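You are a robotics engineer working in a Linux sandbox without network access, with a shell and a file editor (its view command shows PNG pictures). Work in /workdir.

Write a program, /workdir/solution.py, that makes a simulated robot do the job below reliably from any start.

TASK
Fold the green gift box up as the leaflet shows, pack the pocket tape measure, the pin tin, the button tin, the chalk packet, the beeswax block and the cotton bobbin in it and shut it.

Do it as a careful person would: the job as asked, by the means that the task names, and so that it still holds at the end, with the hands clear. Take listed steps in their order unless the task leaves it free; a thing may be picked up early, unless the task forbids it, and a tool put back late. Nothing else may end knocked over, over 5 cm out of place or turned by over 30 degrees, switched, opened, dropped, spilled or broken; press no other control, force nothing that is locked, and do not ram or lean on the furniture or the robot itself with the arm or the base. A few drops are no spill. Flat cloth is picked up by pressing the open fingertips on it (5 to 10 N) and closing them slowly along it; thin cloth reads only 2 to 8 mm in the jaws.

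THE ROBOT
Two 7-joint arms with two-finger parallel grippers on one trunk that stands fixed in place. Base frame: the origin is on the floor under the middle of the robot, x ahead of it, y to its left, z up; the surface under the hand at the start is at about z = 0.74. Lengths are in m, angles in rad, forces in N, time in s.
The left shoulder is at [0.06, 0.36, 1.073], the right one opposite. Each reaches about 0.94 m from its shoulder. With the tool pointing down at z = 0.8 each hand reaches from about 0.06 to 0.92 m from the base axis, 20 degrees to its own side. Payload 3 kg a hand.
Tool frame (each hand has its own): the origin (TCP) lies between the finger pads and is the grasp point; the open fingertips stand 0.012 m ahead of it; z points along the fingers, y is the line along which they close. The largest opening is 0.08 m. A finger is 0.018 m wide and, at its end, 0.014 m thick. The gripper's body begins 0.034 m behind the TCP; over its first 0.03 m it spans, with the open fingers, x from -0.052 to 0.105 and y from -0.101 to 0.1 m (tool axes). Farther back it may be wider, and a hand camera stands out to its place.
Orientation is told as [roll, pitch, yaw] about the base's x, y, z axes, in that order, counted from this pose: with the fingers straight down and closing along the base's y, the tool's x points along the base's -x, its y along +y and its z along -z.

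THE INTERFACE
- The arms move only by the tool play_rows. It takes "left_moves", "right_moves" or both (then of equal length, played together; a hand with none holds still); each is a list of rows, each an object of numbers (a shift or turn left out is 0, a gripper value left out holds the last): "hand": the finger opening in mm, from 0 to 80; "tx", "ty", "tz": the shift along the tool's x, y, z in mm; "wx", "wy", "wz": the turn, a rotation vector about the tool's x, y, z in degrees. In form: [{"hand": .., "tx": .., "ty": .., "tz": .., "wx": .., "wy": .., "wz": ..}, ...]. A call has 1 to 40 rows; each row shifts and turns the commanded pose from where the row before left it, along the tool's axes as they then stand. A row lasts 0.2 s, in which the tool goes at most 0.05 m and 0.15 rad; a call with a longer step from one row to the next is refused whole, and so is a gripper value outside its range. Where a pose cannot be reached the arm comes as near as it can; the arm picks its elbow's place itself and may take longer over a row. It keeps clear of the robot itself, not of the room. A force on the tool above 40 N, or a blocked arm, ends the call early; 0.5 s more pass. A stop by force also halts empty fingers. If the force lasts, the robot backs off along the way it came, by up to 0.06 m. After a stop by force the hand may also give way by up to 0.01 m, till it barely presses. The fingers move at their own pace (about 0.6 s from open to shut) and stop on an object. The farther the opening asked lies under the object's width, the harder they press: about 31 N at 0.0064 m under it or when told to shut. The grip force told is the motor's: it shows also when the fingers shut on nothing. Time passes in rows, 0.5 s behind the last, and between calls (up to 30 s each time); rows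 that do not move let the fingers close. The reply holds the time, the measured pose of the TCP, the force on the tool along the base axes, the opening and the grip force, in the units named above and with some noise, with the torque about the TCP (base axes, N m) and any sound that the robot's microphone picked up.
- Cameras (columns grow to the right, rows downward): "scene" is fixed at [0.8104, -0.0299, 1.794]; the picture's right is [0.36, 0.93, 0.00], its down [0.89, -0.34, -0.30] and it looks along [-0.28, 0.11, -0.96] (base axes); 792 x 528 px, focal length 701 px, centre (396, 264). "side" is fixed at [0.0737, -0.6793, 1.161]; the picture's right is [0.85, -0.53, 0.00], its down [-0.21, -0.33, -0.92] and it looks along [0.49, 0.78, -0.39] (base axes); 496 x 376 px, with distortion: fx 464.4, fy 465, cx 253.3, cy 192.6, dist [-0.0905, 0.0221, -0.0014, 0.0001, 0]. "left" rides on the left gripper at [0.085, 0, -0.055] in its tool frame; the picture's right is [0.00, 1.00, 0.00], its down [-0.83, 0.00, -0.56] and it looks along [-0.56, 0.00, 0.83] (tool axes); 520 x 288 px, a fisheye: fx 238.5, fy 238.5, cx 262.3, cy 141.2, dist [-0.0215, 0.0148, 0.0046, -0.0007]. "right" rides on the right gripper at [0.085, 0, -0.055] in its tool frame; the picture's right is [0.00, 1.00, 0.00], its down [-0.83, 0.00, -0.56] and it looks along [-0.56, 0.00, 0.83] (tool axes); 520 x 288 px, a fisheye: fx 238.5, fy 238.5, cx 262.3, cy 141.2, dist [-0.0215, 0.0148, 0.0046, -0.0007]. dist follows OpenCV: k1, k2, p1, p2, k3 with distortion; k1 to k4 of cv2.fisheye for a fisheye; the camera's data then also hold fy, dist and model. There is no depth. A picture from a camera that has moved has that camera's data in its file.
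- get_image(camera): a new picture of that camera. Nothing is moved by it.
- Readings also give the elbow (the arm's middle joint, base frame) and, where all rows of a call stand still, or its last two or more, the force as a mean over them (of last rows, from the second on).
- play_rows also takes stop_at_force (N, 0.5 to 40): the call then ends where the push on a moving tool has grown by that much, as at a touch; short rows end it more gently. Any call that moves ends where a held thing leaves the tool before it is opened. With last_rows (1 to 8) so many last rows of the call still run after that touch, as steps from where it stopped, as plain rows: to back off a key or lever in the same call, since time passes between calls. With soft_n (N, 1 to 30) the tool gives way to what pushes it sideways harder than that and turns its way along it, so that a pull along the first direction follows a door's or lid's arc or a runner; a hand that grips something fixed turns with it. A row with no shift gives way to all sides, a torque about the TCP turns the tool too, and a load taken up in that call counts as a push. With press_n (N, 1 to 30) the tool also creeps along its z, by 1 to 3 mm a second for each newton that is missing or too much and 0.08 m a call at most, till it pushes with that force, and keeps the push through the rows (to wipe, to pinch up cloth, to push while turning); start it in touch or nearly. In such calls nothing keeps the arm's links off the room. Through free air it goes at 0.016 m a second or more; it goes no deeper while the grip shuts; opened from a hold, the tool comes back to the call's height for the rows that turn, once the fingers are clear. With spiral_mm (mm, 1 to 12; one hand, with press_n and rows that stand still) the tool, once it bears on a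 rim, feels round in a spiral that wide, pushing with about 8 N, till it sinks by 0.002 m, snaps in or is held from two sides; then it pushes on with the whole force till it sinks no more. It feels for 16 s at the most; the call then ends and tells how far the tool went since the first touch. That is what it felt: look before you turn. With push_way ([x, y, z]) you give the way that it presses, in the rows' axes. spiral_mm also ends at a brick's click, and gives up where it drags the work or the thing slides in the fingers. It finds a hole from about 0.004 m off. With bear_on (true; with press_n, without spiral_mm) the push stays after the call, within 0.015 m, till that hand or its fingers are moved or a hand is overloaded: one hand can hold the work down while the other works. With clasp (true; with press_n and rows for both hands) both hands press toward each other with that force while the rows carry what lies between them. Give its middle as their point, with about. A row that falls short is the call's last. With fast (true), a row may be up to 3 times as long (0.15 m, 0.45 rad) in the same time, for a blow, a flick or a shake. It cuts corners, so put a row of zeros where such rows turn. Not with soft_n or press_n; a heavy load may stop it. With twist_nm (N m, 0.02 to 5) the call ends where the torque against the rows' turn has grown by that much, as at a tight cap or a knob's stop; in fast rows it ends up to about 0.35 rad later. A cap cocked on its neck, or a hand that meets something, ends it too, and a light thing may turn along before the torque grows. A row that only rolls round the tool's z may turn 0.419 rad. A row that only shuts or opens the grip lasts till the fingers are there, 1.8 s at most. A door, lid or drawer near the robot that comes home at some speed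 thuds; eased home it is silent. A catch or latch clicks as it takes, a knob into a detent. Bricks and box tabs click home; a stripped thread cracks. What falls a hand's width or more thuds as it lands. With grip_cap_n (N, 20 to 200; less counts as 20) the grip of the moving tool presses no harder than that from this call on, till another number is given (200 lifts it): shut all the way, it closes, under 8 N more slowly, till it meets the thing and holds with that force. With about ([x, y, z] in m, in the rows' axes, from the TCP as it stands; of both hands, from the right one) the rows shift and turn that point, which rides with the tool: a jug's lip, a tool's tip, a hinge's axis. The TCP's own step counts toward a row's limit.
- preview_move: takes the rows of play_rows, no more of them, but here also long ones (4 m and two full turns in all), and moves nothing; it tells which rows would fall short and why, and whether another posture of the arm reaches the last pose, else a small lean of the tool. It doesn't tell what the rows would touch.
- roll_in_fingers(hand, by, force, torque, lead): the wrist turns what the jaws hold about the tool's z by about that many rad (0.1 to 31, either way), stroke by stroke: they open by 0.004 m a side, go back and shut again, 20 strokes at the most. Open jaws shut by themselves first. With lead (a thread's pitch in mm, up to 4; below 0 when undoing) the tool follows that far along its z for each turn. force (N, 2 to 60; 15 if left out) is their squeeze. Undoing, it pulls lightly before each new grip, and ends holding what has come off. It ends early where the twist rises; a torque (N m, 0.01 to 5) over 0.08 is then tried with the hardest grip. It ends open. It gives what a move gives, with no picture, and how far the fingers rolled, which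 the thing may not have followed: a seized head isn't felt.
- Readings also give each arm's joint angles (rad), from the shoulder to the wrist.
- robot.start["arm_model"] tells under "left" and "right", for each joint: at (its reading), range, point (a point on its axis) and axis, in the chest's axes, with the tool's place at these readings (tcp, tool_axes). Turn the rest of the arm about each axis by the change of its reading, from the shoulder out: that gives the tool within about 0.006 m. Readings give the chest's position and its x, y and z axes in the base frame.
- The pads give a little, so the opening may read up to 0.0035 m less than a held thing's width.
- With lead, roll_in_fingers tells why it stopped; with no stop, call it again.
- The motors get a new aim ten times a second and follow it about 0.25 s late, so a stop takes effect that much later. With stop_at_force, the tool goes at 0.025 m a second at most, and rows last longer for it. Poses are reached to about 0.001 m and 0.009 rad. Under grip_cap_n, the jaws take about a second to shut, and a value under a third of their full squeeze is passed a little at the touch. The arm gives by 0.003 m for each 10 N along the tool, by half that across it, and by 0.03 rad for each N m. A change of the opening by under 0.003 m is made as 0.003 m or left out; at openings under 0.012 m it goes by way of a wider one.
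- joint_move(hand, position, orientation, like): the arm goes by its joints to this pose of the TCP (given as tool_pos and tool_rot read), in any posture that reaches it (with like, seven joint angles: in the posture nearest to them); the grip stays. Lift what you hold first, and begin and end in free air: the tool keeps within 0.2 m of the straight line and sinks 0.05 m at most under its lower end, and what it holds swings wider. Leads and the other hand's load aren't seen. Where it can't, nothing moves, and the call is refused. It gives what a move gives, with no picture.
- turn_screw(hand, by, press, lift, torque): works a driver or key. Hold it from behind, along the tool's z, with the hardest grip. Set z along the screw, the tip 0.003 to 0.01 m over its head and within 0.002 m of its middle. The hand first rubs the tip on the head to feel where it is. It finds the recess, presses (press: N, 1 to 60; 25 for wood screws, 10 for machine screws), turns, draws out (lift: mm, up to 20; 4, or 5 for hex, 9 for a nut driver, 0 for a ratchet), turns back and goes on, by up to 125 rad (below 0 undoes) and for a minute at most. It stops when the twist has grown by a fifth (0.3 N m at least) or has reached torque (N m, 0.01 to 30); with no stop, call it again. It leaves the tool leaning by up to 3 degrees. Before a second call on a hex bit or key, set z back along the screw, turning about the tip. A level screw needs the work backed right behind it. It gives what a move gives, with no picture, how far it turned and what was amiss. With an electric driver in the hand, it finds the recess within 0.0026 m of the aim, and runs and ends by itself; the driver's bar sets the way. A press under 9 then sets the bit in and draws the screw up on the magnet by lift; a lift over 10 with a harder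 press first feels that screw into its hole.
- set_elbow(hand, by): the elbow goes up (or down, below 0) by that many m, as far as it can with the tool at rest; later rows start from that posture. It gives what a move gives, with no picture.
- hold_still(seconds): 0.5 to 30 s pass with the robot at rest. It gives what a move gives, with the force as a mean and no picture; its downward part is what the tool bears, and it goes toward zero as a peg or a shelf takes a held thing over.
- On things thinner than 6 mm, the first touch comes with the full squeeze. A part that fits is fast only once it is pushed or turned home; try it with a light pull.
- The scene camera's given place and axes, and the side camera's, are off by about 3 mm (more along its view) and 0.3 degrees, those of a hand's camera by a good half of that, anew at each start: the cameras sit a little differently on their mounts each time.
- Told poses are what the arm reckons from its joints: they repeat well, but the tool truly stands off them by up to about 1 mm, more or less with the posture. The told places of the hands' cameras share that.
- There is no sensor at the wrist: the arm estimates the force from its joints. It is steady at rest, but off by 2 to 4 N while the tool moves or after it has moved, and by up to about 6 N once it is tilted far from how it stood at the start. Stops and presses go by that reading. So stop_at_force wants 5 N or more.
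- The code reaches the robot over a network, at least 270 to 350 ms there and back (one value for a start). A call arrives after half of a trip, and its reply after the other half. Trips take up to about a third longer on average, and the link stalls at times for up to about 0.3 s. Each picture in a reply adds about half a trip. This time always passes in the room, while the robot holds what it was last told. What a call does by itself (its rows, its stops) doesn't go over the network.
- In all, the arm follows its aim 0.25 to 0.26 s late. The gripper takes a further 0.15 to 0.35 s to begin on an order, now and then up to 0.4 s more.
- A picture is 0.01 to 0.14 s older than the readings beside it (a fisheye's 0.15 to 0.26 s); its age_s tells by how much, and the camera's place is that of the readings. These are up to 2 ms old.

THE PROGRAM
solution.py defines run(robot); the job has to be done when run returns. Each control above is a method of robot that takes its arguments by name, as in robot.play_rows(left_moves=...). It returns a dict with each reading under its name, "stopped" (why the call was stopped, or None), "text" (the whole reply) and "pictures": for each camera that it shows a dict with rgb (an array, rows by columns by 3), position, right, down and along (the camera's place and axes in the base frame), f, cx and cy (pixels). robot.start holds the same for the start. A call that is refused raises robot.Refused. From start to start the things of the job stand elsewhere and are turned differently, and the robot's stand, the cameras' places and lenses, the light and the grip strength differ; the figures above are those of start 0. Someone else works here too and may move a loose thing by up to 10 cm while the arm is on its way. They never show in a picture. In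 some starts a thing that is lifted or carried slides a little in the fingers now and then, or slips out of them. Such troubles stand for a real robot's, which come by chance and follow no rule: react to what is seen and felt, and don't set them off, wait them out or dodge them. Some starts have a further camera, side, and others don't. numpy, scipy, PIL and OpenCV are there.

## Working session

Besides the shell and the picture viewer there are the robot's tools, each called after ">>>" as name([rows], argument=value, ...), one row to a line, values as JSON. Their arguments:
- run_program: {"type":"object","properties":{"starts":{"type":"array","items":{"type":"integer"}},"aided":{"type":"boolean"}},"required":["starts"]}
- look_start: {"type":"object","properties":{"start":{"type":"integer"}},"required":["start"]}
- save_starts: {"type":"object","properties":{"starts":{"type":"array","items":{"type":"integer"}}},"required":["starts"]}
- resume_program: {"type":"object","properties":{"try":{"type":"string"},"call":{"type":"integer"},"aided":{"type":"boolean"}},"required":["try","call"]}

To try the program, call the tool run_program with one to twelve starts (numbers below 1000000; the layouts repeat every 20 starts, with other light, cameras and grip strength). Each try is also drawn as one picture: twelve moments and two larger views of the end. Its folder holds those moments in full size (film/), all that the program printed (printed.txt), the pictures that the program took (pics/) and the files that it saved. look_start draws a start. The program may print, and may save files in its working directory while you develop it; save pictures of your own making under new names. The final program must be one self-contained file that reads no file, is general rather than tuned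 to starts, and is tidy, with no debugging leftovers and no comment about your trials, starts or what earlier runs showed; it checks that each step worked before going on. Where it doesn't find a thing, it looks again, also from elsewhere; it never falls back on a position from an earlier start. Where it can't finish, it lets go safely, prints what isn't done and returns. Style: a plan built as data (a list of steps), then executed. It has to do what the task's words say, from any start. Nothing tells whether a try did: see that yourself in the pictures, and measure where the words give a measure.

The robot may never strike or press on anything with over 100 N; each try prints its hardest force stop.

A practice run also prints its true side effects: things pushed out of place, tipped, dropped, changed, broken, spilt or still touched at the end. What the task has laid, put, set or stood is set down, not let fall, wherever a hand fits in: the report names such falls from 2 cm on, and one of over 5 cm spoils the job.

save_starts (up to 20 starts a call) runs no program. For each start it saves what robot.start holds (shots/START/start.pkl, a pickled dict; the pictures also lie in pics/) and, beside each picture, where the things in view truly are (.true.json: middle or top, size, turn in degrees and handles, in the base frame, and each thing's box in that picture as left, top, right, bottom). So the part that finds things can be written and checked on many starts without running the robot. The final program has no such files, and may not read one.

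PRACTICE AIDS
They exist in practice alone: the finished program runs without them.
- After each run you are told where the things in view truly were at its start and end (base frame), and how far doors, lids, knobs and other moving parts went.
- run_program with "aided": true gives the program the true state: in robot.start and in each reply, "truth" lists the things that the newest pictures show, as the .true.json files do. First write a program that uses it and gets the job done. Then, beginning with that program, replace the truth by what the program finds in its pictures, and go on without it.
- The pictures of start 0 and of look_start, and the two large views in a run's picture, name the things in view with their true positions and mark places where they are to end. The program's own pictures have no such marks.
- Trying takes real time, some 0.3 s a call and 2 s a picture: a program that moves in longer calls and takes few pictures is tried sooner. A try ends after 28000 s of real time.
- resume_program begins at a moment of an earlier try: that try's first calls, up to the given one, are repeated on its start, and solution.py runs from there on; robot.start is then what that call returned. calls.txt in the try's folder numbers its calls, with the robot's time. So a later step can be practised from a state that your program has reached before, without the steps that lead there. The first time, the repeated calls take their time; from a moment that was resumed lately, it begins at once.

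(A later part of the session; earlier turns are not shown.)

```bash
cd /workdir; cat src/p6_job.py src/p8_plan.py dev/aid.py
```

```text
# ---------------------------------------------------------------- what is known, and how it is kept up to date

@dataclass(frozen=True)
class Hold:
    """One hand's open fingertips bear on the card, so that the other hand can work."""
    hand: str
    spot: tuple
    opening: float
    force: float
    lean: float


FACING = {'left': -90, 'right': 90}         # headings at which each hand's camera looks toward the other hand
PARKED = {'left': (0, 420, 200), 'right': (0, -200, 200)}


class Job:
    def __init__(self, robot):
        self.robot, self.arms = robot, Arms(robot)
        self.mounts = {hand: np.zeros(6) for hand in OTHER}
        self.box = self.holding = self.looked = None
        self.places = {}            # of the things that are still on the table
        self.edge = self.leaflet = np.zeros((0, 2))

    def pose(self, point, rot, spot=(0, 0, TIP), opening=None):
        """The pose, with axes given in the box frame, that brings a spot of the tool to a point of the box frame."""
        rot = self.box.axes @ rot
        return Pose(self.box.to_base(point) - rot @ spot, rot, opening)

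    def station(self, hand, point):
        with suppress(FellShort):
            self.arms.travel(hand, self.pose(point, heading(FACING[hand]), (0, 0, 0), 0), point[2])

    def view(self, camera):
        view = View(self.robot.get_image(camera=camera)['pictures'][camera], self.mounts.get(camera, np.zeros(6)))
        for hand in OTHER:
            front, rear = self.arms.parts(hand)
            for part in front + rear * (hand != camera):
                view.hide(part)
        return view

    def look(self, hand, *changed):
        """Measures the box anew through the hand's camera. changed names creases that may stand at any angle."""
        view, box = self.view(hand), self.box
        for wide in (False, True):
            if wide:
                box = search_box(view, self.box, 120, 24)[0]
            for name in changed:
                box = box.folded({name: measure_crease(view, box, name)})
            box, share = fit_box([view], box, [name for name in box.fold if name not in FIXED])
            if share > 0.45:
                self.box = box
                return view
        raise Trouble('the box does not look as it should')

    def angle(self, name):
        return self.box.fold.get(name, 0)

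    def expect(self, angles):
        self.box = self.box.folded(angles)

    def take_hold(self, hold):
        """Changes over to this hold, or to none."""
        if hold == self.holding:
            return
        self.let_go()
        self.looked = None
        if hold:
            x, y, z = hold.spot
            self.station(OTHER[hold.hand], PARKED[OTHER[hold.hand]])
            self.station(hold.hand, (x, y, 200))
            self.look(hold.hand)
            rot = heading(FACING[hold.hand], hold.lean * np.sign(FACING[hold.hand]))
            pose = self.pose((x, y, z + 4.5), rot, (9 if hold.lean else 0, 0, TIP), hold.opening)
            self.arms.move(hold.hand, [replace(pose.at_height(130), opening=hold.opening), pose])
            self.holding = hold
            self.arms.press(hold.hand, [pose] * 8, hold.force, bear_on=True)
            if not -10 < self.arms.pose(hold.hand).pos[2] - pose.pos[2] < 3:
                raise Trouble('the card is not where the fingers should bear on it')

    def let_go(self):
        if self.holding:
            hand, self.holding = self.holding.hand, None
            self.arms.let_up(hand)
            self.arms.rise(hand, 90)

    def clear(self):
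        """Takes both hands straight up and then apart."""
        self.holding = self.looked = None
        for hand in sorted(OTHER, key=lambda hand: -self.arms.pose(hand).pos[2]):
            self.arms.let_up(hand)
            pose = self.arms.aim[hand]
            above = pose.at_height(max(200, pose.pos[2] - TABLE))
            with suppress(Trouble):
                self.arms.move(hand, [above, above.shifted(-100 * np.sign(FACING[hand]) * EY)])


FIXED = ('wall top', 'inner wall')


def look_from(job, hand, x, y, height, yaw):
    with suppress(FellShort):
        job.arms.travel(hand, Pose(np.array([x, y, TABLE + height]), heading(yaw), 80), height)
    return job.view(hand)


def locate_blank(job):
    for place in (None, (430, 400), (430, 200), (600, 300)):
        view = look_from(job, 'left', *place, 300, -90) if place else job.view('left')
        box = find_blank(view)
        if box:
            box, share = fit_box([view], box)
            if share > 0.6:
                return box
    raise Trouble('the blank is not to be seen')


def locate_things(job, things, views=()):
    """Notes where the things lie, looking from more and more places till all have been seen."""
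    views, places = list(views), [(540, -130, 90), (500, -350, 90), (380, -200, 0), (580, -150, 0), (580, 50, 0), (480, -550, 90)]
    while True:
        for thing in things:
            found = [sighting for sighting in (find_thing(view, thing) for view in views) if sighting]
            job.places[thing.name] = min(found, key=lambda sighting: sighting.misfit, default=None)
        missing = [thing.name for thing in things if not job.places[thing.name] or job.places[thing.name].misfit > 0.3]
        if not missing or not places:
            break
        x, y, yaw = places.pop(0)
        views.append(look_from(job, 'right', x, y, 260, yaw))
    for name in missing:
        if not job.places[name]:
            del job.places[name]
            raise Trouble(f'the {name} is not to be seen')


def survey(job):
    """Finds everything, and learns from several views of the blank how each hand's camera truly sits."""
    job.box = locate_blank(job)
    views = {}
    for hand, spots in (('left', ((0, 60, -90), (-60, 40, 0), (-30, 220, -45))),
                        ('right', ((-40, -130, 45), (-60, -30, 0), (0, -150, 90)))):
        views[hand] = []
        for x, y, yaw in spots:
            x, y, _ = job.box.to_base((x, y, 0))
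            views[hand].append(look_from(job, hand, max(x, 400), y, 230, yaw))
        mount = np.zeros(6)
        box, share = fit_box(views[hand], job.box, mounts=mount)
        if share < 0.6:
            raise Trouble('the blank does not look as it should')
        job.box, job.mounts[hand] = box, mount
        if hand == 'left':
            job.arms.travel(hand, Pose(np.array([430, box.y + 380, TABLE + 230]), heading(-90)))
    job.edge = find_table_edge([views['left'][0], views['right'][0]], job.box)
    job.leaflet = np.vstack([find_leaflet(view, job.box) for view in views['left'][:2]])
    locate_things(job, THINGS)


# ---------------------------------------------------------------- the plan

ON_FLOOR = Hold('left', (0, 50, 0), 80, 28, 18)
ON_LID = Hold('left', (0, 152, 0), 80, 26, 18)
ON_LID_END = Hold('left', (25, 272, 0), 80, 27, 18)
ON_LID_ROOT = Hold('right', (-20, 162, 0), 70, 28, 0)
ON_FRONT_WALL = Hold('right', (0, -79, 50), 70, 18, 30)

FRONT_VIEW, BACK_VIEW, WING_VIEW, LID_VIEW = (0, -90, 190), (0, 170, 190), (-60, 120, 190), (40, 330, 190)


@dataclass
class Step:
    what: str
    hold: Hold
    action: callable
    arguments: tuple = ()
    options: dict = field(default_factory=dict)


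def folding(what, hold, station, name, push, top, least, **how):
    return Step(what, hold, fold, (OTHER[hold.hand], station, name, push, top, least), how)


PLAN = [
    Step('find the blank and the things', None, survey),
    Step('slide the blank within reach', None, make_room,
         ([(165, 0, 0), (0, -200, 0)], [block((-15, 15), (-205, -228), (0,))], 14)),
    *[folding(f'start the {side} side', ON_FLOOR, (0, -170, 180), f'{side} side', push_panel, 62, 14, length=WALL, along=-55)
      for side in ('far', 'near')],
    *[folding(f'stand the {side} side up', ON_LID, FRONT_VIEW, f'{side} side', push_panel, 147, 78, length=WALL, along=0)
      for side in ('near', 'far')],
    *[folding(f'turn the {side} front ear in', ON_LID, FRONT_VIEW, f'{side} front ear', push_ear, 140, 72)
      for side in ('far', 'near')],
    Step('fold the front wall over the ears', ON_LID, fold_front, (FRONT_VIEW,)),
    Step('slide the lid within reach', None, make_room, ([(-20, 162, 0), (-50, 198, 0)], [], 60)),
    *[folding(f'turn the {side} back ear in', ON_FRONT_WALL, BACK_VIEW, f'{side} back ear', push_ear, 140, 72)
      for side in ('near', 'far')],
    folding('crease the near wing', ON_LID_END, WING_VIEW, 'near wing', push_panel, 161, 88, length=WING, along=198, lean=12),
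    folding('crease the far wing', ON_LID_ROOT, LID_VIEW, 'far wing', push_panel, 161, 88, length=WING, along=250),
    folding('start the flap', ON_LID_ROOT, LID_VIEW, 'flap', push_panel, 55, 14, length=FLAP, along=35),
    Step('raise the back wall', ON_FRONT_WALL, raise_back, ((0, 330, 260),)),
    *[Step(f'pack the {thing.name}', None, pack, (thing,)) for thing in THINGS],
    Step('shut the lid', None, shut),
]


def carry_out(job, step, tries=3):
    for attempt in range(1, tries + 1):
        try:
            job.take_hold(step.hold)
            return step.action(job, *step.arguments, **step.options)
        except (Trouble, job.robot.Refused) as trouble:
            print(f'{step.what}: {trouble}')
            job.clear()
            if attempt == tries:
                raise


def run(robot):
    job = Job(robot)
    for number, step in enumerate(PLAN):
        try:
            carry_out(job, step)
        except (Trouble, robot.Refused):
            print('Not done:', '; '.join(left.what for left in PLAN[number:]))
            return
    print('The box is folded, packed and shut.')


# ---- development only
import pickle, re
SHORT = {'near side': 'left side', 'far side': 'right side', 'near front ear': 'left front ear', 'far front ear': 'right front ear',
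         'near back ear': 'left back ear', 'far back ear': 'right back ear', 'front wall': 'front wall', 'wall top': 'wall top',
         'inner wall': 'inner wall', 'back wall': 'back wall', 'lid': 'lid', 'near wing': 'left lid wing', 'far wing': 'right lid wing', 'flap': 'lid flap'}
AB = {'near side': 'ns', 'far side': 'fs', 'near front ear': 'nfe', 'far front ear': 'ffe', 'near back ear': 'nbe', 'far back ear': 'fbe',
      'front wall': 'F', 'wall top': 'T', 'inner wall': 'I', 'back wall': 'B', 'lid': 'L', 'near wing': 'nw', 'far wing': 'fw', 'flap': 'fl'}
LOG, LINES, TRACE, JOB = [], [], [], []
def say(*a):
    LINES.append(' '.join(map(str, a))); open('log.txt', 'w').write('\n'.join(LINES) + '\n')
def true_box(truth):
    t = {x['name']: x for x in truth or ()}; b = t.get('green gift box')
    if not b: return None
    box = Box(b['centre'][0] * 1000, b['centre'][1] * 1000, b['yaw'], {k: t['green gift box ' + v]['now'] for k, v in SHORT.items() if 'green gift box ' + v in t})
    if 'lid' in box.fold and 'back wall' not in box.fold:
        p = box.to_box(np.array(t['green gift box lid']['pivot']) * 1000); box.fold['back wall'] = float(np.degrees(np.arctan2(p[2] - 1.5, p[1] - 81.7)))
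    return box
class Spy:
    def __init__(s, r): s.r = r; s.start = r.start; s.Refused = getattr(r, 'Refused', RuntimeError); s.truth = r.start.get('truth'); s.n = 0
    def __getattr__(s, k):
        def call(**kw):
            s.n += 1; o = getattr(s.r, k)(**kw); s.truth = o.get('truth')
            m = [l[:200] for l in o['text'].split('\n') if l and not re.match(r'(time|left_|right_|right joints|left joints|chest)', l) and k != 'get_image']
            if o.get('stopped') or m: say('  !', s.n, (o.get('stopped') or '')[:150], *m)
            if k != 'get_image':
                t = true_box(s.truth) if s.truth else None
                TRACE.append(f"{s.n} t{o['time']:.0f} " + (f'{t.x:.0f},{t.y:.0f} ' + ' '.join(f'{AB[n]}{a:.0f}' for n, a in t.fold.items() if abs(a) > 3) if t else '') + ' ' + ' '.join(
                    f"{h[0].upper()}[{','.join(f'{v:.0f}' for v in JOB[0].box.to_box(np.array(o[h + '_tool_pos']) * 1000))}]F{','.join(f'{v:.0f}' for v in JOB[0].box.axes.T @ o[h + '_force'])}w{1000 * o[h + '_grip_width']:.0f}e{np.linalg.norm(np.array(o[h + '_tool_pos']) * 1000 - JOB[0].arms.aim[h].pos):.0f}" for h in OTHER if JOB[0].box))
            return o
        return call
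_view, _look = Job.view, Job.look
def view(job, cam):
    v = _view(job, cam)
    LOG.append(dict(n=job.robot.n, cam=cam, picture={**v.picture, 'rgb': cv2.imencode('.png', np.asarray(v.picture['rgb']))[1]}, free=np.packbits(v.free), mount=job.mounts.get(cam),
                    prior=job.box and (job.box.x, job.box.y, job.box.yaw, dict(job.box.fold)), truth=job.robot.truth, changed=None))
    return v
def diff(box, t):
    d = t.to_box((box.x, box.y, TABLE))
    return f'd{d[0]:.1f},{d[1]:.1f},{box.yaw - t.yaw:.1f} ' + ' '.join(f"{AB[k]}{box.fold.get(k, 0):.0f}/{a:.0f}" for k, a in t.fold.items() if abs(a) > 3 or abs(box.fold.get(k, 0)) > 3)
def look(job, hand, *changed):
    ok = True
    try: v = _look(job, hand, *changed)
    except Trouble:
        ok = False; v = None
        if not USE_TRUTH: say('  look', job.robot.n, 'FAILED', changed); LOG[-1]['changed'] = changed; raise
    LOG[-1]['changed'] = changed; t = true_box(job.robot.truth)
    if t:
        say('  look', job.robot.n, hand[0], [AB[c] for c in changed], '' if ok else 'FAILED', diff(job.box, t))
        if USE_TRUTH:
            near = ok and np.hypot(t.x - job.box.x, t.y - job.box.y) < 3
            job.box = (job.box if near else replace(job.box, x=t.x, y=t.y, yaw=t.yaw)).folded({k: a for k, a in t.fold.items() if abs(a) > 3 or k in job.box.fold})
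    else: say('  look', job.robot.n, hand[0], f'{job.box.x:.0f},{job.box.y:.0f},{job.box.yaw:.1f}', *[f'{AB[k]}{a:.0f}' for k, a in job.box.fold.items()])
    return v
Job.view, Job.look = view, look
def dump(): pickle.dump(LOG, open('views.pkl', 'wb')); open('trace.txt', 'w').write('\n'.join(TRACE) + '\n')
STATES = {}
_carry = carry_out
def plain(job):
    P = lambda p: (p.pos, p.rot)
    return dict(n=job.robot.n, box=job.box and (job.box.x, job.box.y, job.box.yaw, dict(job.box.fold)), mounts=dict(job.mounts), edge=job.edge, leaflet=job.leaflet[::5],
                places={k: (s.middle, s.yaw, s.misfit) for k, s in job.places.items() if s}, aim={h: P(p) for h, p in job.arms.aim.items()},
                holding=job.holding and tuple(job.holding.__dict__.values()))
def carry_out(job, step, tries=3):
    k = PLAN.index(step); STATES[k] = plain(job); pickle.dump(STATES, open('states.pkl', 'wb'))
    say(k, step.what, 'call', job.robot.n, f"t{job.arms.reading['time']:.0f}", job.box and f'{job.box.x:.0f},{job.box.y:.0f},{job.box.yaw:.0f}')
    return _carry(job, step, tries)
_print = print
def print(*a): say('  PRINT', *a); _print(*[str(x)[:110] for x in a])
_find = find_thing
def find_thing(view, thing, near=(600, -100), span=480, floor=TABLE):
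    s = _find(view, thing, near, span, floor)
    if span < 200:
        t = next((x for x in LOG[-1]['truth'] or () if x['name'] == thing.name), None)
        say('  thing', thing.name, 'none' if not s else f"{s.middle.round()} m{s.misfit:.2f}", t and (np.round(np.array(t['centre']) * 1000), t['tilt'], s and round(wrap(s.yaw - t['yaw'], 180))))
    return s
def run(robot):
    job = Job(Spy(robot)); first = 0; JOB.append(job)
    if RESUME:
        import base64
        first, st = pickle.loads(base64.b64decode(RESUME)); job.robot.n = st['n']; job.box = Box(*st['box']); job.mounts = st['mounts']; job.edge = st['edge']; job.leaflet = st['leaflet']
        job.places = {k: Sighting(*v) for k, v in st['places'].items()}; job.arms.aim = {h: Pose(*p) for h, p in st['aim'].items()}; job.holding = st['holding'] and Hold(*st['holding'])
    try:
        for k, step in list(enumerate(PLAN))[first:STOP]:
            try: carry_out(job, step)
            except (Trouble, job.robot.Refused): print('Not done from', k, step.what); break
        else: print('done')
    finally: dump()
```

```bash
cd /workdir; cat src/p7_steps.py
```

```text
# ---------------------------------------------------------------- making room

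def footprint(box, reserved=()):
    """Box-frame points round what the box covers of the table, with some more that have to stay free."""
    names, points, _ = box.rim(box.to_base((0, 0, 1000)), step=20)
    return np.vstack([box.to_box(box.place(names, points)), *reserved])


def best_place(job, right_spots, reserved, margin):
    """The place that best keeps the box on the table, the work within reach and everything else out of its way."""
    box = job.box
    outline, cramped = footprint(box, reserved), np.array([(265, y, 0) for y in range(-100, 300, 20)])
    middles = np.array([place.middle for place in job.places.values()])
    radii = np.array([thing.radius for thing in THINGS if thing.name in job.places])

    def overlap(place, room):
        return max(0, room - (cdist(place.to_base(outline)[:, :2], middles) - radii).min())

    def cost(place):
        rim = job.edge[abs(job.edge[:, 1] - place.y) < 200, 0]
        edge = np.median(rim) if len(rim) > 10 else box.x - 105
        right = np.linalg.norm(place.to_base(right_spots)[:, :2] - SHOULDER['right'], axis=1).max()
        left = np.linalg.norm(place.to_base([(-125, 125, 0), (0, 340, 0)])[:, :2] - SHOULDER['left'], axis=1).min()
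        hand = place.to_base(cramped)[:, :2]
        beside = abs(hand[:, 1, None] - job.leaflet[:, 1]) < 80
        leaflet = np.max((hand[:, 0, None] - job.leaflet[:, 0]) * beside, initial=-20)
        return (3 * overlap(place, margin) + 3 * max(0, edge + 105 - place.x) + max(0, right - 810) + 2 * max(0, right - 845)
                + 2 * max(0, 270 - left) + max(0, leaflet + 15) * (leaflet != 0) + 0.5 * abs(place.yaw)
                + 0.03 * np.hypot(place.x - box.x, place.y - box.y))

    def passable(place):
        return all(overlap(box.toward(place, share), 4) <= overlap(box, 4) for share in np.linspace(0, 1, 9))

    places = [replace(box, x=x, y=y, yaw=yaw)
              for x in range(400, 601, 10) for y in range(60, 331, 10) for yaw in range(-12, 13, 6)]
    best = next(filter(passable, sorted(places, key=cost)), box)
    return None if cost(box) < cost(best) + 8 else best


def make_room(job, right_spots, reserved, margin):
    """Slides the box to where the next steps can be done, with two fingertips of the left hand on the far wing."""
    arms = job.arms
    job.station('right', PARKED['right'])
    for attempt in range(4):
        job.station('left', (0, 130, 220))
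        job.look('left')
        box, goal = job.box, best_place(job, right_spots, reserved, margin)
        if goal is None or attempt == 3:
            return
        start = job.pose((103, 214, 4.5), heading(0), opening=76)
        arms.travel('left', start)
        arms.press('left', [start] * 6, 14)
        spot = box.to_box(arms.aim['left'].pos)
        rows = max(np.linalg.norm(goal.to_base(spot) - box.to_base(spot)) / 6, abs(goal.yaw - box.yaw) / 1.5, 4)
        way = [box.toward(goal, share) for share in sweep(0, 1.05, 1 / rows)]
        arms.press('left', [Pose(place.to_base(spot), place.axes @ heading(0)) for place in way], 14)
        arms.let_up('left')
        job.box = goal


# ---------------------------------------------------------------- folding

def free_edge(angle, length):
    """How far out from its crease, and how high, the lower edge of a panel is when it is folded that far."""
    return length * cos(angle) + CARD / 2 * sin(angle), CARD / 2 + length * sin(angle) - CARD / 2 * cos(angle)


def arc(start, end):
    """Fold angles from start to end, closer together where the panel is still low."""
    knots, counts = (0, 16, 62, 180), (0, 11, 26, 46)
    return np.interp(sweep(np.interp(start, knots, counts), np.interp(end, knots, counts), 1), counts, knots)


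def push_panel(job, hand, name, top, bite, length, along, lean=18):
    """Folds a panel that lies or leans outward up to the angle top with the back of one finger, and lets it spring back.

    A flat panel is got off the table by friction: the fingertip pushes against its cut edge as it rises.
    """
    panel, arms, start = PANELS[name], job.arms, job.angle(name)
    out = np.array([*panel.out, 0])
    hinge = np.array([*panel.hinge, 0]) + along * abs(np.cross(EZ, out))
    yaw = 0 if out[1] else FACING[hand]
    axis = EY if out[1] else np.sign(yaw) * EX
    spot = (0, -FINGER * np.sign(heading(yaw)[:, 1] @ out), TIP)
    flat = start < 12

    def tip(x, z, tilt=lean):
        return job.pose(hinge + x * out + z * EZ, turn(axis, tilt) @ heading(yaw), spot, 0)

    def at(angle, away=0):
        if angle > 90:
            x, z = free_edge(angle, length - 8)
            return tip(x, z + 9 * sin(lean))
        x, z = free_edge(angle, length)
        if not flat:
            return tip(x + away, z - 7)
        return tip(x + away - np.interp(angle, (0, 12, 35, 60), (bite, bite + 1.5, bite + 1.5, 2)),
                   z + np.interp(angle, (40, 80), (0.7, -6)), np.interp(angle, (1, 9), (0, lean)))

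    arms.travel(hand, tip(length + 8, 75), 130)
    if flat:
        arms.move(hand, [tip(length + 6, 5, 0)])
        arms.move(hand, [tip(length + 4, -0.7, 0), tip(length - bite, -0.7, 0), tip(length - bite, 0.7, 0)], 1.5)
    else:
        arms.move(hand, [tip(length + 6, 8), at(start, 8)], 20)
    arms.move(hand, [at(angle) for angle in arc(0 if flat else start, top)])
    arms.wait(5 if top > 90 else 2)
    rest = 0.6 * top - 20
    back = [at(angle, flat * 9 * (top - angle) / (top - rest)) for angle in sweep(top, rest, 12)]
    arms.move(hand, back + [at(rest, 14), at(rest, 14).shifted(60 * EZ)])


def push_ear(job, hand, name, top, bite):
    """Swings an ear of an upright side inward to the angle top, and lets it spring back."""
    side = job.angle(PANELS[name].parent)
    sx, sy = PANELS[PANELS[name].parent].out[0], PANELS[name].out[1]
    up, inward, onward = np.array([sx * cos(side), 0, sin(side)]), np.array([-sx * sin(side), 0, cos(side)]), sy * EY
    start = job.angle(name)

    def at(angle, away=0):
        behind = onward * sin(angle) - inward * cos(angle)
        point = ((sx * FLOOR_X, sy * EAR_Y, CARD / 2) + up * np.interp(angle, (30, 90), (22, 14)) + behind * (CARD / 2 + away)
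                 + (onward * cos(angle) + inward * sin(angle)) * np.interp(angle, (50, 110), (50, 42)))
        rot = heading(0, 0, sx * np.interp(angle, (40, 130), (max(100 - side, 10), -4)))
        touching = np.tanh(-4 * behind @ rot)
        return job.pose(point, rot, (9 * touching[0], FINGER * touching[1], TIP), 0)

    job.arms.travel(hand, at(max(start - 10, 0), 20), 130)
    job.arms.move(hand, [at(angle) for angle in sweep(max(start - 10, 0), top, 8)])
    job.arms.wait(4)
    job.arms.move(hand, [at(angle) for angle in sweep(top, 85, 15)] + [at(70, 14), at(70, 14).shifted(60 * EZ)])


def fold(job, hand, station, name, push, top, least, **how):
    """Pushes a panel over to top, and further if need be, till it stays at the angle least or more."""
    limit, bite = top + 12, 6.5
    for attempt in range(5):
        if attempt or job.looked != (hand, station):
            job.station(hand, station)
            job.look(hand, name)
            job.looked = hand, station
        angle = job.angle(name)
        if angle >= least:
            return
        if attempt and angle < 12:
            bite += 1.5
        elif attempt:
            top = min(limit, top + (least + 3 - angle) / 0.6)
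        if attempt < 4:
            job.looked = None
            push(job, hand, name, top, bite, **how)
    raise Trouble(f'the {name} does not stay folded')


def at_front(job, y, z, opening=0, lean=0):
    """The pose that brings the outer edge of the fingertip nearer to the lid to this place."""
    return job.pose((0, y, z), heading(0, 0, lean), (0, FINGER + opening / 2, TIP), opening)


def raise_front(job, bite):
    """Lifts the front wall, with its inner half still straight, till it is nearly upright."""
    arms, edge, start = job.arms, -FLOOR_Y - FRONT, job.angle('front wall')

    def at(angle):
        x, z = free_edge(angle, FRONT)
        return at_front(job, np.interp(angle, (0, 10, 40, 60), (bite, bite + 2, bite + 2, 2)) - FLOOR_Y - x,
                        z + np.interp(angle, (35, 80), (0.7, -9)), lean=np.interp(angle, (0.5, 4.5, 55, 80), (0, 18, 18, 0)))

    arms.travel('right', at_front(job, edge - 9, 60), 130)
    arms.move('right', [at_front(job, edge - 6, 5)])
    if start < 10:
        start = 0
        arms.move('right', [at_front(job, edge + y, z) for y, z in ((-4, -0.7), (bite, -0.7), (bite, 0.7))], 1.5)
    arms.move('right', [at(angle) for angle in (*sweep(0, 6, 0.7), *sweep(8, 80, 2.5)) if angle >= start - 5])


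def roll_front(job):
    """Rolls the inner wall over the ears and squeezes it against the front wall. Returns whether the jaws felt it.

    The finger closes in on the wall's top as it goes round, which keeps the wall from leaning in. Near level it eases
    off a few times, so that the ears, which the inner wall drags inward, spring back against the front wall.
    The jaws rock as they squeeze, which lets the tabs ride over the floor.
    """
    arms = job.arms

    def through(opening, step, *places):
        with suppress(Slipped):
            arms.move('right', [at_front(job, y, z, opening) for y, z in places], step)

    through(56, 6, (-98, 99), (-72, 100), (-56, 93), (-45.5, 80), (-44.5, 70))
    for down, up in ((57, 65), (52, 61), (47, 57)):
        through(42, 4, (-43, down), (-43, down), (-44.5, up))
    through(42, 3, (-42, 45), (-44, 37), (-48, 30), (-47, 22), (-44, 12), (-42, 6))
    through(28, 2, (-43, 6))
    for start in (-72, -78, -79):
        rocking = zip(np.linspace(start, -80, 6), (-6, 6, -6, 6, -4, 0))
        with suppress(Slipped):
            arms.move('right', [job.pose((0, y, 6), heading(0, roll), opening=0) for y, roll in rocking], 1)
        arms.wait(1)
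        if arms.opening('right') < 12:
            break
    squeezed = 4 < arms.opening('right') < 12
    arms.jaws('right', 40)
    arms.rise('right', 70, 20)
    return squeezed


def fold_front(job, station):
    """Folds the front wall over the ears and presses its tabs into the floor's slots."""
    arms = job.arms
    for bite in (4.5, 6, 7.5):
        job.station('right', station)
        job.look('right', 'front wall')
        clicks = arms.clicks
        if job.angle('front wall') < 80:
            raise_front(job, bite)
            if not roll_front(job):
                continue
            job.expect({'front wall': 90, 'wall top': 88, 'inner wall': 92})
        for x in (0, 50, -50):
            if arms.clicks < clicks + 2:
                arms.travel('right', job.pose((x, -77, 60), heading(0), opening=0), 80)
                arms.move('right', [job.pose((x, -77, 46), heading(0))], 2)
                arms.rise('right', 30)
        if arms.clicks >= clicks + 2:
            job.expect({name: 90 for name in ('far side', 'near side', 'far front ear', 'near front ear')})
            job.looked = None
            return
    raise Trouble('the tabs do not click into the floor')


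def lid_point(wall, lid, along, outside=CARD / 2):
    """Y and Z of the point that far along the lid from its crease, and that far outside of its middle plane."""
    return np.array([FLOOR_Y + WALL * cos(wall) + along * cos(wall + lid) + outside * sin(wall + lid),
                     CARD / 2 + WALL * sin(wall) + along * sin(wall + lid) - outside * cos(wall + lid)])


def raise_back(job, station):
    """Bends the flap up, then lifts the lid by the flap's crease and pushes the back wall upright."""
    arms, hand = job.arms, 'left'

    def tip(y, z, lean=0, up_finger=0):
        return job.pose((0, y, z), heading(-90, -lean), (-9, 0, TIP - up_finger), 0)

    def at(angle, up_finger=1.5):
        radius = np.interp(angle, (0, 6, 32), (200.8, 199.5, 199)) - bite
        return tip(FLOOR_Y + radius * cos(angle), 2 + radius * sin(angle), np.interp(angle, (2, 15, 32), (0, 28, 55)), up_finger)

    def on_lid(*states):
        return [tip(*lid_point(wall, lid, along), lean) for wall, lid, along, lean in states]

    for bite in (0, 1.5, 3, None):
        job.station(hand, station)
        job.look(hand, 'back wall', 'flap')
        if job.angle('back wall') > 25:
            return
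        if bite is None:
            raise Trouble('the back wall does not rise')
        arms.travel(hand, tip(340, 90))
        arms.move(hand, [tip(335, 8)])
        arms.move(hand, [tip(*(FLAP_Y, 0) + np.array(free_edge(angle, FLAP)), 0, 12) for angle in range(25, 91, 5)], 10)
        arms.move(hand, [tip(287, 0.8)], 4)
        arms.move(hand, [tip(283 - bite, 0.8)], 1)
        arms.wait(3)
        arms.move(hand, [at(angle) for angle in (*sweep(0.7, 5, 0.7), *sweep(6, 32, 2))])
        arms.move(hand, [at(32, 28)], 4)
        arms.move(hand, on_lid((45, 13, 126, 50), (61, 12, 127, 40), (78, 12, 128, 30), (91, 16, 130, 25)), 8)
        arms.wait(5)
        arms.move(hand, on_lid((75, 12, 132, 30), (60, 10, 134, 40), (40, 5, 135, 50)), 12)
        arms.move(hand, [tip(280, 100, 50), tip(350, 200, 20)])
        job.expect({'lid': 5, 'flap': 52})


# ---------------------------------------------------------------- packing

def choose_grip(job, thing, place):
    """The heading and opening with which the hand keeps best clear of the other things and the box's walls."""
    others = [(job.places[other.name].middle, other.radius) for other in THINGS if other is not thing and other.name in job.places]
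    usual = job.box.yaw + 45
    yaws = usual + np.arange(-90, 91, 15) if thing.round else [usual + wrap(place.yaw - usual, 180)]

    def merit(grip):
        yaw, opening = grip
        frame = turn(EZ, yaw)[:2, :2].T
        fingers = block((-9, 0, 9), np.outer((1, -1), (opening / 2, opening / 2 + FINGER)).ravel(), (0,))[:, :2] @ frame
        room = min([cdist(place.middle + fingers, [middle]).min() - radius for middle, radius in others], default=10)
        body = job.box.to_box([(*place.middle + point, TABLE) for point in block((-30, 30), range(-100, 101, 25), (0,))[:, :2] @ frame])
        walls = np.max(abs(body[:, :2]) - (FLOOR_X, FLOOR_Y), 1).min()
        return min(room, 10) + min(walls, 10) + 0.1 * opening - 0.01 * abs(yaw - job.box.yaw - thing.grip)

    return max(((yaw, thing.size[1] + spare) for yaw in yaws for spare in (10, 16, 24)), key=merit)


def pick(job, thing):
    """Takes the thing off the table. Returns the width of the grip."""
    arms, hand = job.arms, 'right'
    height = thing.size[2] + 1
    for _ in range(6):
        if thing.name not in job.places:
            locate_things(job, [thing])
        place = job.places.pop(thing.name)
        yaw, opening = choose_grip(job, thing, place)
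        above = Pose(np.array([*place.middle, TABLE + 110]), heading(yaw), opening)
        arms.travel(hand, replace(above.shifted(45 * -above.rot[:, 0]), opening=80), 130)
        seen = find_thing(job.view(hand), thing, place.middle, 160)
        if not seen:
            continue
        if np.linalg.norm(seen.middle - place.middle) > 20 or (not thing.round and abs(wrap(seen.yaw - place.yaw, 180)) > 15):
            job.places[thing.name] = seen
            continue
        yaw += 0 if thing.round else wrap(seen.yaw - yaw, 180)
        grasp = Pose(np.array([*seen.middle, TABLE + height]), heading(yaw))
        arms.move(hand, [replace(grasp.shifted(60 * EZ), opening=opening), grasp.shifted(18 * EZ)], 25)
        if not arms.move(hand, [grasp], 5, stop_at_force=9):
            arms.jaws(hand, 0, 7, grip_cap_n=20)
            width = arms.opening(hand)
            if -5 < width - thing.size[1] < 4:
                return width
            arms.jaws(hand, opening, 3)
        arms.rise(hand, 80, 20)
    raise Trouble(f'the {thing.name} cannot be picked up')


def put(job, thing, width):
    """Carries the held thing into the box, sets it down and pushes it the last stretch."""
    arms, hand = job.arms, 'right'
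    rot, (x, y), height = heading(thing.grip), thing.goal, thing.size[2] + 1 + CARD

    def at(x, z, opening=None):
        return job.pose((x, y, z), rot, (0, 0, 0), opening)

    def check_hold():
        if arms.opening(hand) < width - 8:
            raise Trouble(f'the {thing.name} slipped out of the fingers')

    origin = arms.aim[hand]
    try:
        arms.move(hand, [origin.at_height(90)], 20)
        arms.move(hand, [at(x - thing.nudge, 90)], 25)
        check_hold()
        job.look(hand)
        arms.move(hand, [at(x - thing.nudge, 90), at(x - thing.nudge, height + 22)], 20)
        arms.move(hand, [at(x - thing.nudge, height)], 5, stop_at_force=8)
        check_hold()
        if arms.pose(hand).pos[2] > TABLE + height + 10:
            raise Trouble(f'the {thing.name} does not reach the floor of the box')
    except Trouble:
        if arms.opening(hand) > width - 8:
            arms.travel(hand, origin.shifted(15 * EZ), 90)
            arms.move(hand, [origin], 5, stop_at_force=8)
            arms.jaws(hand, width + 12, 3)
        raise
    arms.jaws(hand, width + 8, 3)
    arms.move(hand, [at(x - thing.nudge, height + 19)], 10)
    if thing.nudge:
        way = np.sign(thing.nudge)
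        end = x - way * (thing.size[1] / 2 + FINGER)
        start = end - thing.nudge - 5 * way
        arms.move(hand, [at(start, height + 19, 0)] + [at(start, height + 19)] * 2, 8)
        arms.move(hand, [at(start, 23), at(end, 23), at(end - 4 * way, 23)], 6)
    arms.rise(hand, 90)


def packed(job, things):
    """Those of the things that show inside the box."""
    job.station('right', (0, -20, 170))
    view = job.look('right')
    found = [(thing, find_thing(view, thing, (job.box.x, job.box.y), 120, TABLE + CARD)) for thing in things]
    return [thing for thing, seen in found if seen and (abs(job.box.to_box((*seen.middle, 0))[:2]) < (80, 70)).all()]


def pack(job, thing):
    if thing.name in job.places or not packed(job, [thing]):
        put(job, thing, pick(job, thing))
        if not packed(job, [thing]):
            raise Trouble(f'the {thing.name} does not show in the box')


# ---------------------------------------------------------------- shutting

def shut(job):
    """The left hand brings the lid down while the right one tucks the flap in behind the front wall."""
    arms = job.arms

    def on_lid(wall, lid, along, lean, opening=0, pad=False):
        return job.pose((0, *lid_point(wall, lid, along)), heading(0, -lean), (0, -opening / 2 - FINGER * (not pad), TIP), opening)

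    def astride(lid, back=0):
        """One finger on the lid, the other behind the back wall, which keeps the box from sliding."""
        slope = 90 - lid
        roll = slope + np.degrees(np.arcsin((1.5 - (2.6 + back) * sin(slope) + 12.8 * cos(slope)) / 80))
        return job.pose((0, 84.3 + back, 38.7), heading(0, -roll), (0, 40, TIP), 80)

    def on_flap(lid, flap, along, away=0):
        way = 90 + lid + flap
        y, z = (lid_point(90, lid, FLAP_Y - LID_Y, 0) + along * np.array([cos(way), sin(way)])
                + (CARD / 2 + away) * np.array([sin(way), -cos(way)]))
        return from_front(y, z)

    def from_front(y, z):
        return job.pose((0, y, z), heading(90, 35), (-9, 0, TIP), 0)

    job.take_hold(replace(ON_FRONT_WALL, force=15))
    arms.travel('left', job.pose((0, 335, 200), heading(0, -20), opening=0), 200)
    arms.move('left', [job.pose((0, 290, 120), heading(0, -45), (0, -FINGER, TIP)), on_lid(30, 6, 128, 52)])
    arms.move('left', [on_lid(50, 8, 128, 50), on_lid(70, 10, 128, 40), on_lid(90, 14, 128, 30), on_lid(91, 34, 128, 20)], 8)
    job.holding = None
    arms.settle('right')
    arms.move('right', [arms.aim['right'].shifted(job.box.axes @ way) for way in ((0, -3, 8), (0, -150, 20))], 15)
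    arms.settle('right')
    arms.move('left', [on_lid(90, lid, 128, 20) for lid in range(38, 69, 5)], 5)
    arms.move('left', [on_lid(90, 69, 128 - 0.62 * opening, 15, opening) for opening in range(0, 81, 4)])
    arms.move('left', [on_lid(90, 69, 64, 21, 80, True), astride(69, 7), astride(69)], 2)
    arms.move('right', [from_front(-150, 130), on_flap(69, 52, 32, 13)], 25)
    arms.move('right', [on_flap(69, flap, along) for flap, along in ((52, 32), (65, 31), (80, 29.5), (95, 28), (108, 26))], 3)
    for lid, along in ((72, 24), (76, 20.5)):
        arms.play({'right': arms.aim['right'].line_to(on_flap(lid, 108, along), 0, 5),
                   'left': arms.aim['left'].line_to(astride(lid), 0, 5)})
    arms.move('right', [from_front(-90, 72)], 5)
    arms.move('right', [from_front(-200, 130)])
    blocked = arms.move('left', [astride(lid) for lid in (80, 85, 90, 92)], 3, stop_at_force=14)
    arms.wait(0.5 if blocked else 6)
    arms.move('left', [arms.aim['left'].shifted(job.box.axes @ (0, 10, 20))], 5)
    arms.rise('left', 160)
    job.expect({'back wall': 88, 'lid': 92, 'flap': 88})
    job.station('left', PARKED['left'])
    job.station('right', (0, -130, 200))
    job.look('right', 'lid')
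    if job.angle('back wall') + job.angle('lid') < 174:
        raise Trouble('the lid does not stay shut')
```

```bash
cd /workdir; cat src/p3_view.py src/p4_things.py
```

```text
# ---------------------------------------------------------------- pictures

class View:
    """One picture and its camera. mount corrects the camera's told place (mm) and axes (degrees)."""

    def __init__(self, picture, mount=np.zeros(6)):
        self.picture = picture
        rgb = cv2.GaussianBlur(np.asarray(picture['rgb'], np.float32), (0, 0), 0.7)
        grey = (np.ptp(rgb, axis=2) < 0.25 * rgb.max(2)) & (rgb.max(2) > 60)
        table = np.median(rgb[grey], 0) if grey.sum() > 1000 else np.float32(128)
        red, green, blue = np.moveaxis(rgb * 128 / table, 2, 0)
        self.hsv = cv2.cvtColor(rgb / table, cv2.COLOR_RGB2HSV)
        self.green = green - (red + blue) / 2
        self.is_card = np.clip(((green - np.maximum(red, blue)) / (green + 8) - 0.08) / 0.12, 0, 1)
        self.free = 1 - cv2.dilate((rgb.max(2) < 6).astype(np.uint8), np.ones((5, 5)))
        self.remount(mount)

    def remount(self, mount):
        told = np.array([self.picture[k] for k in ('right', 'down', 'along')], float)
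        self.eye = 1000 * np.asarray(self.picture['position']) + mount[:3] @ told
        self.axes = turn(mount[3:], 1) @ told

    def project(self, points):
        p = self.picture
        x, y, z = np.moveaxis((np.asarray(points, float) - self.eye) @ self.axes.T, -1, 0)
        if p.get('model') == 'fisheye':
            r = np.hypot(x, y) + 1e-9
            angle = np.minimum(np.arctan2(r, z), 1.5)
            scale = angle * np.polyval([*p['dist'][::-1], 1], angle ** 2) / r
            u, v = x * scale, y * scale
        else:
            u, v = x / np.maximum(z, 1), y / np.maximum(z, 1)
            if 'dist' in p:
                k1, k2, p1, p2, k3 = p['dist']
                r2 = np.minimum(u * u + v * v, 1.5)
                scale = np.polyval([k3, k2, k1, 1], r2)
                u, v = (u * scale + 2 * p1 * u * v + p2 * (r2 + 2 * u * u),
                        v * scale + p1 * (r2 + 2 * v * v) + 2 * p2 * u * v)
        return np.stack([p['f'] * u + p['cx'], p.get('fy', p['f']) * v + p['cy']], -1)

    @staticmethod
    def sample(image, pixels, outside=0):
        return map_coordinates(image, [pixels[..., 1], pixels[..., 0]], float, order=1, cval=outside)

    def shows(self, pixels):
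        return self.sample(self.free, pixels) > 0.99

    def hide(self, corners):
        """Marks what lies behind the convex body with these corners as not seen."""
        corners = np.asarray(corners)
        steps = np.linspace(0, 1, 7)[:, None, None, None]
        points = (corners[:, None] * steps + corners * (1 - steps)).reshape(-1, 3)
        points = points[(points - self.eye) @ self.axes[2] > 5]
        if len(points) > 2:
            hull = cv2.convexHull(np.clip(self.project(points), -3000, 3000).astype(np.int32))
            cv2.fillConvexPoly(self.free, hull, 0)

    def coloured(self, hue, spread, saturation):
        return (abs(wrap(self.hsv[..., 0] - hue)) < spread) & (self.hsv[..., 1] > saturation)

    def marks(self, mask, points):
        """Which of the points show in the picture within the mask."""
        return self.sample(np.float32(mask) * self.free, self.project(points)) > 0.5


def level_grid(x0, x1, y0, y1, z, step):
    xs, ys = np.meshgrid(np.arange(x0, x1, step), np.arange(y0, y1, step), indexing='ij')
    return np.stack([xs, ys, np.full(xs.shape, z)], -1).astype(float)


# ---------------------------------------------------------------- finding the box

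def rim_pixels(view, box, names, points, ways):
    """Pixels of rim points, and the unit normals that lead out of their panels in the picture."""
    pixels = view.project(box.place(names, points))
    along = view.project(box.place(names, points + np.cross(EZ, ways))) - pixels
    out = view.project(box.place(names, points + ways)) - pixels
    normals = along[:, ::-1] * (1, -1) / (np.linalg.norm(along, axis=1, keepdims=True) + 1e-9)
    return pixels, normals * np.sign((normals * out).sum(1))[:, None]


def silhouette(view, box):
    """The rim points at which the card ends against what lies behind the box."""
    names, points, ways = box.rim(view.eye)
    pixels, normals = rim_pixels(view, box, names, points, ways)
    rays = box.place(names, points) - view.eye
    across = np.cross(box.place(names, points + np.cross(EZ, ways)) - view.eye - rays, rays)
    across *= (np.linalg.norm(rays, axis=1) / view.picture['f'] / np.linalg.norm(across, axis=1))[:, None]
    across *= np.sign(((view.project(view.eye + rays + across) - pixels) * normals).sum(1))[:, None]
    keep = view.shows(pixels - 3 * normals) & view.shows(pixels + 3 * normals)
    keep &= box.first_hit(view.eye, rays - 0.3 * across) > 0.97
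    keep &= np.isfinite(box.first_hit(view.eye, rays - 3 * across))
    for gap in (3, 6):
        keep &= np.isinf(box.first_hit(view.eye, rays + gap * across))
    return names[keep], points[keep], ways[keep]


def find_edges(view, pixels, normals, reach):
    """How far along each normal the green ends, in pixels; nan where it doesn't within reach."""
    steps = np.arange(-reach - 3, reach + 3.01, 0.25)
    lines = pixels[:, None] + steps[:, None] * normals[:, None]
    green, card = view.sample(view.green, lines), view.sample(view.is_card, lines)
    middle = slice(12, -12)
    fall = (green[:, 8:-16] - green[:, 16:-8]) * (card[:, :-24] > 0.6) * (card[:, 24:] < 0.4)
    best = fall.argmax(1)
    near = np.clip(best[:, None] + np.arange(-6, 7), 0, fall.shape[1] - 1)
    weight = np.maximum(np.take_along_axis(fall, near, 1) - 0.5 * fall.max(1, keepdims=True), 0) + 1e-9
    offsets = (steps[middle][near] * weight).sum(1) / weight.sum(1)
    return np.where((fall.max(1) > 4) & (abs(offsets) < reach - 0.3), offsets, np.nan)


def fit_box(views, box, creases=(), mounts=None, reaches=(9, 6, 4, 3, 3)):
    """Fits the box's place, the named creases and, given mounts, one camera's mount to the views' edges.

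    Returns the box and the share of its silhouette that was found where it should be.
    """
    guess = np.array([box.x, box.y, box.yaw, *(box.fold.get(c, 0) for c in creases),
                      *(() if mounts is None else mounts)], float)
    spread = np.array([15, 15, 5] + [12] * len(creases) + ([] if mounts is None else [1.5, 1.5, 2.5, 0.2, 0.2, 0.2]))
    prior = guess.copy()

    def state(values):
        for view in views if mounts is not None else ():
            view.remount(values[-6:])
        return replace(box, x=values[0], y=values[1], yaw=values[2]).folded(dict(zip(creases, values[3:])))

    share = 0
    for reach in reaches:
        now, matches, expected = state(guess), [], 0
        for view in views:
            names, points, ways = silhouette(view, now)
            expected += len(names)
            pixels, normals = rim_pixels(view, now, names, points, ways)
            offsets = find_edges(view, pixels, normals, reach)
            ok = np.isfinite(offsets)
            matches.append((view, names[ok], points[ok], (pixels + offsets[:, None] * normals)[ok], normals[ok]))

        def misses(values):
            trial = state(values)
            return np.concatenate([((view.project(trial.place(names, points)) - edges) * normals).sum(1)
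                                   for view, names, points, edges, normals in matches])

        miss = misses(guess)
        if len(miss) < 15:
            return box, 0
        slope = np.column_stack([(misses(guess + 0.01 * unit) - miss) / 0.01 for unit in np.eye(len(guess))])
        step = np.zeros(len(guess))
        for scale in (reach, reach / 2, reach / 3, reach / 4):
            weight = 0.15 / (1 + ((miss + slope @ step) / scale) ** 2) ** 2
            step = np.linalg.solve(slope.T @ (weight[:, None] * slope) + np.diag(spread ** -2.0),
                                   (prior - guess) / spread ** 2 - slope.T @ (weight * miss))
        guess += step
        share = (abs(miss + slope @ step) < 2).sum() / max(expected, 40)
    if mounts is not None:
        mounts[:] = guess[-6:]
    return state(guess), share


def search_box(view, box, span, turn_span):
    """The place within span and turn_span of the box at which its shape fits the picture best."""
    names, points, ways = box.rim(view.eye, step=14)
    inner = box.place(names, points - 7 * ways)
    outer = box.place(names, points + 14 * ways)
    outer = outer[np.isinf(box.first_hit(view.eye, outer - view.eye))]
    evidence = np.where(view.free > 0, view.is_card - 0.5, 0)
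    local = box.to_box(np.vstack([inner, outer]))
    weight = np.r_[np.full(len(inner), 1 / len(inner)), np.full(len(outer), -1 / len(outer))]
    for step, turn_step in ((max(span / 10, 4), 4), (3, 1.5)):
        shifts = level_grid(-span, span + 1, -span, span + 1, 0, step).reshape(-1, 1, 3)
        found = []
        for yaw in box.yaw + sweep(-turn_span, turn_span, turn_step):
            pixels = view.project(replace(box, yaw=yaw).to_base(local) + shifts)
            scores = view.sample(evidence, pixels) @ weight
            found.append((scores.max(), *shifts[scores.argmax(), 0, :2], yaw))
        score, dx, dy, yaw = max(found)
        box, span, turn_span = replace(box, x=box.x + dx, y=box.y + dy, yaw=yaw), step, turn_step
    return box, score


def find_blank(view):
    """The flat blank, from the largest green patch on the table; None if there is none."""
    step = 4
    grid = level_grid(150, 1000, -600, 800, TABLE + CARD, step)
    green = np.uint8(view.marks(view.is_card, grid))
    count, labels, stats, _ = cv2.connectedComponentsWithStats(cv2.morphologyEx(green, cv2.MORPH_OPEN, np.ones((5, 5))))
    if count < 2 or stats[1:, cv2.CC_STAT_AREA].max() * step ** 2 < 30000:
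        return None
    points = grid[labels == 1 + stats[1:, cv2.CC_STAT_AREA].argmax()][:, :2]
    long_way = np.linalg.eigh(np.cov(points.T))[1][:, 1]
    found = []
    for way in (long_way, -long_way):
        x, y = points.mean(0) - 60 * way
        found.append(search_box(view, Box(x, y, np.degrees(np.arctan2(-way[0], way[1]))), 70, 20))
    return max(found, key=lambda pair: pair[1])[0]


def measure_crease(view, box, name):
    """The angle at which the panel's free edges show best."""
    panel, angles = PANELS[name], np.arange(-2, 125, 2)
    moving, scores = [name], []
    for other, child in PANELS.items():
        moving += [other] * (child.parent in moving)
    for angle in angles:
        trial = box.folded({name: angle})
        names, points, ways = trial.rim(view.eye, moving, 4)
        free = (points[:, :2] - panel.hinge) @ panel.out > 12
        rays = trial.place(names, points - ways) - view.eye
        pixels, normals = rim_pixels(view, trial, names, points, ways)
        seen = free & (trial.first_hit(view.eye, rays) > 0.96) & view.shows(pixels)
        inside, outside = (view.sample(view.is_card, pixels + gap * normals) for gap in (-2.5, 1.2))
        scores.append(((inside - outside) * seen).sum() / max(seen.sum(), 0.5 * free.sum()))
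    return angles[np.argmax(scores)]




# ---------------------------------------------------------------- finding the things, the table's edge and the leaflet

@dataclass
class Thing:
    name: str
    size: tuple         # length, width and height; a round thing is as long as wide
    colour: tuple       # hue, its spread and the least saturation; None for white
    goal: tuple         # its place in the box
    grip: float         # the hand's heading in the box as it sets the thing down
    nudge: float = 0    # the last stretch toward a side wall, which is pushed: the open hand doesn't fit there
    rim: float = 0      # the width of a rim of another colour

    @property
    def round(self):
        return self.size[0] == self.size[1]

    @property
    def radius(self):
        return self.size[0] / 2 if self.round else np.hypot(*self.size[:2]) / 2


THINGS = [
    Thing('pocket tape measure', (50, 50, 18), None, (-53, -31), 90, -18),
    Thing('pin tin', (56, 38, 17), (226, 15, 0.42), (-59, 35), 90, -18),
    Thing('button tin', (45, 45, 18), (-1, 11, 0.5), (55, -33), 90, 18),
    Thing('chalk packet', (52, 40, 16), (319, 24, 0.2), (58, 36), 90, 18),
    Thing('beeswax block', (44, 30, 18), (44, 10, 0.66), (-1, 40), 90),
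    Thing('cotton bobbin', (36, 36, 19), (264, 16, 0.4), (2, -22), 0, rim=4),
]


@dataclass
class Sighting:
    middle: np.ndarray
    yaw: float          # of the long side
    misfit: float       # how far its size is from the thing's


def find_thing(view, thing, near=(600, -100), span=480, floor=TABLE):
    """The thing, lying flat at that height within span of a place; None if it doesn't show whole."""
    length, width, height = np.subtract(thing.size, (2 * thing.rim, 2 * thing.rim, 0))
    step = 1.5 if span > 200 else 0.75
    grid = level_grid(near[0] - span, near[0] + span, near[1] - span, near[1] + span, floor + height, step)
    pixels = view.project(grid)
    if thing.colour:
        mask = view.coloured(*thing.colour)
    else:
        around = cv2.medianBlur(np.uint8(np.clip(80 * view.hsv[..., 2], 0, 255)), 151) / 80
        mask = (view.hsv[..., 1] < 0.25) & (view.hsv[..., 2] > 1.3 * np.maximum(around, 0.7))
    patches = np.uint8(view.sample(np.float32(mask), pixels) > 0.5)
    patches = cv2.morphologyEx(cv2.morphologyEx(patches, cv2.MORPH_CLOSE, np.ones((3, 3))), cv2.MORPH_OPEN, np.ones((3, 3)))
    hidden = cv2.dilate(np.uint8(~view.shows(pixels)), np.ones((3, 3)), borderType=cv2.BORDER_CONSTANT, borderValue=1)
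    found = []
    for contour in cv2.findContours(patches, cv2.RETR_EXTERNAL, cv2.CHAIN_APPROX_NONE)[0]:
        columns, rows = contour[:, 0].T
        if cv2.contourArea(contour) * step ** 2 < 0.4 * length * width or hidden[rows, columns].any():
            continue
        # The patch holds the thing's top and its sides. Its footprint is where the patch, cast on the height of
        # the top, overlaps the patch cast on the height of the lowest coloured part.
        top = cv2.convexHull(np.float32(grid[rows, columns, :2]))
        depth = height if thing.colour and not thing.rim else height / 2
        foot = np.float32(top + (top - view.eye[:2]) * depth / (view.eye[2] - floor - height))
        area, footprint = cv2.intersectConvexConvex(top, foot)
        if area < 0.4 * length * width:
            continue
        middle, sides, yaw = cv2.minAreaRect(footprint)
        sides = np.add(sides, step)
        filled = area / np.prod(sides) / (0.75 if thing.round else 0.88)
        misfit = np.hypot(max(sides) / length - 1, min(sides) / width - 1) + abs(filled - 1)
        found.append(Sighting(np.array(middle), wrap(yaw + 90 * (sides[1] > sides[0]), 180), misfit))
    best = min(found, key=lambda sighting: sighting.misfit, default=None)
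    return best if best and best.misfit < 0.5 else None


def find_table_edge(views, box):
    """Points of the table's near edge, where its wooden rim begins."""
    grid = level_grid(120, box.x, -250, 600, TABLE, 3)
    points = []
    for view in views:
        wood = cv2.erode(np.uint8(view.marks(view.coloured(27, 9, 0.3), grid)), np.ones((3, 5)))
        columns = np.flatnonzero(wood.any(0))
        points += list(grid[len(grid) - 1 - wood[::-1].argmax(0)[columns], columns, :2] - (10, 0))
    return np.array(points).reshape(-1, 2)


def find_leaflet(view, box):
    """Points under the leaflet's green drawings."""
    grid = level_grid(box.x, 1100, -300, 800, TABLE + 12, 5)
    points = grid[cv2.erode(np.uint8(view.marks(view.is_card, grid)), np.ones((2, 2))) > 0]
    for shift in (-15 * EX, 0 * EX, 15 * EY, -15 * EY):
        points = points[np.isinf(box.first_hit(view.eye, points + shift - view.eye))]
    return points[:, :2]
```

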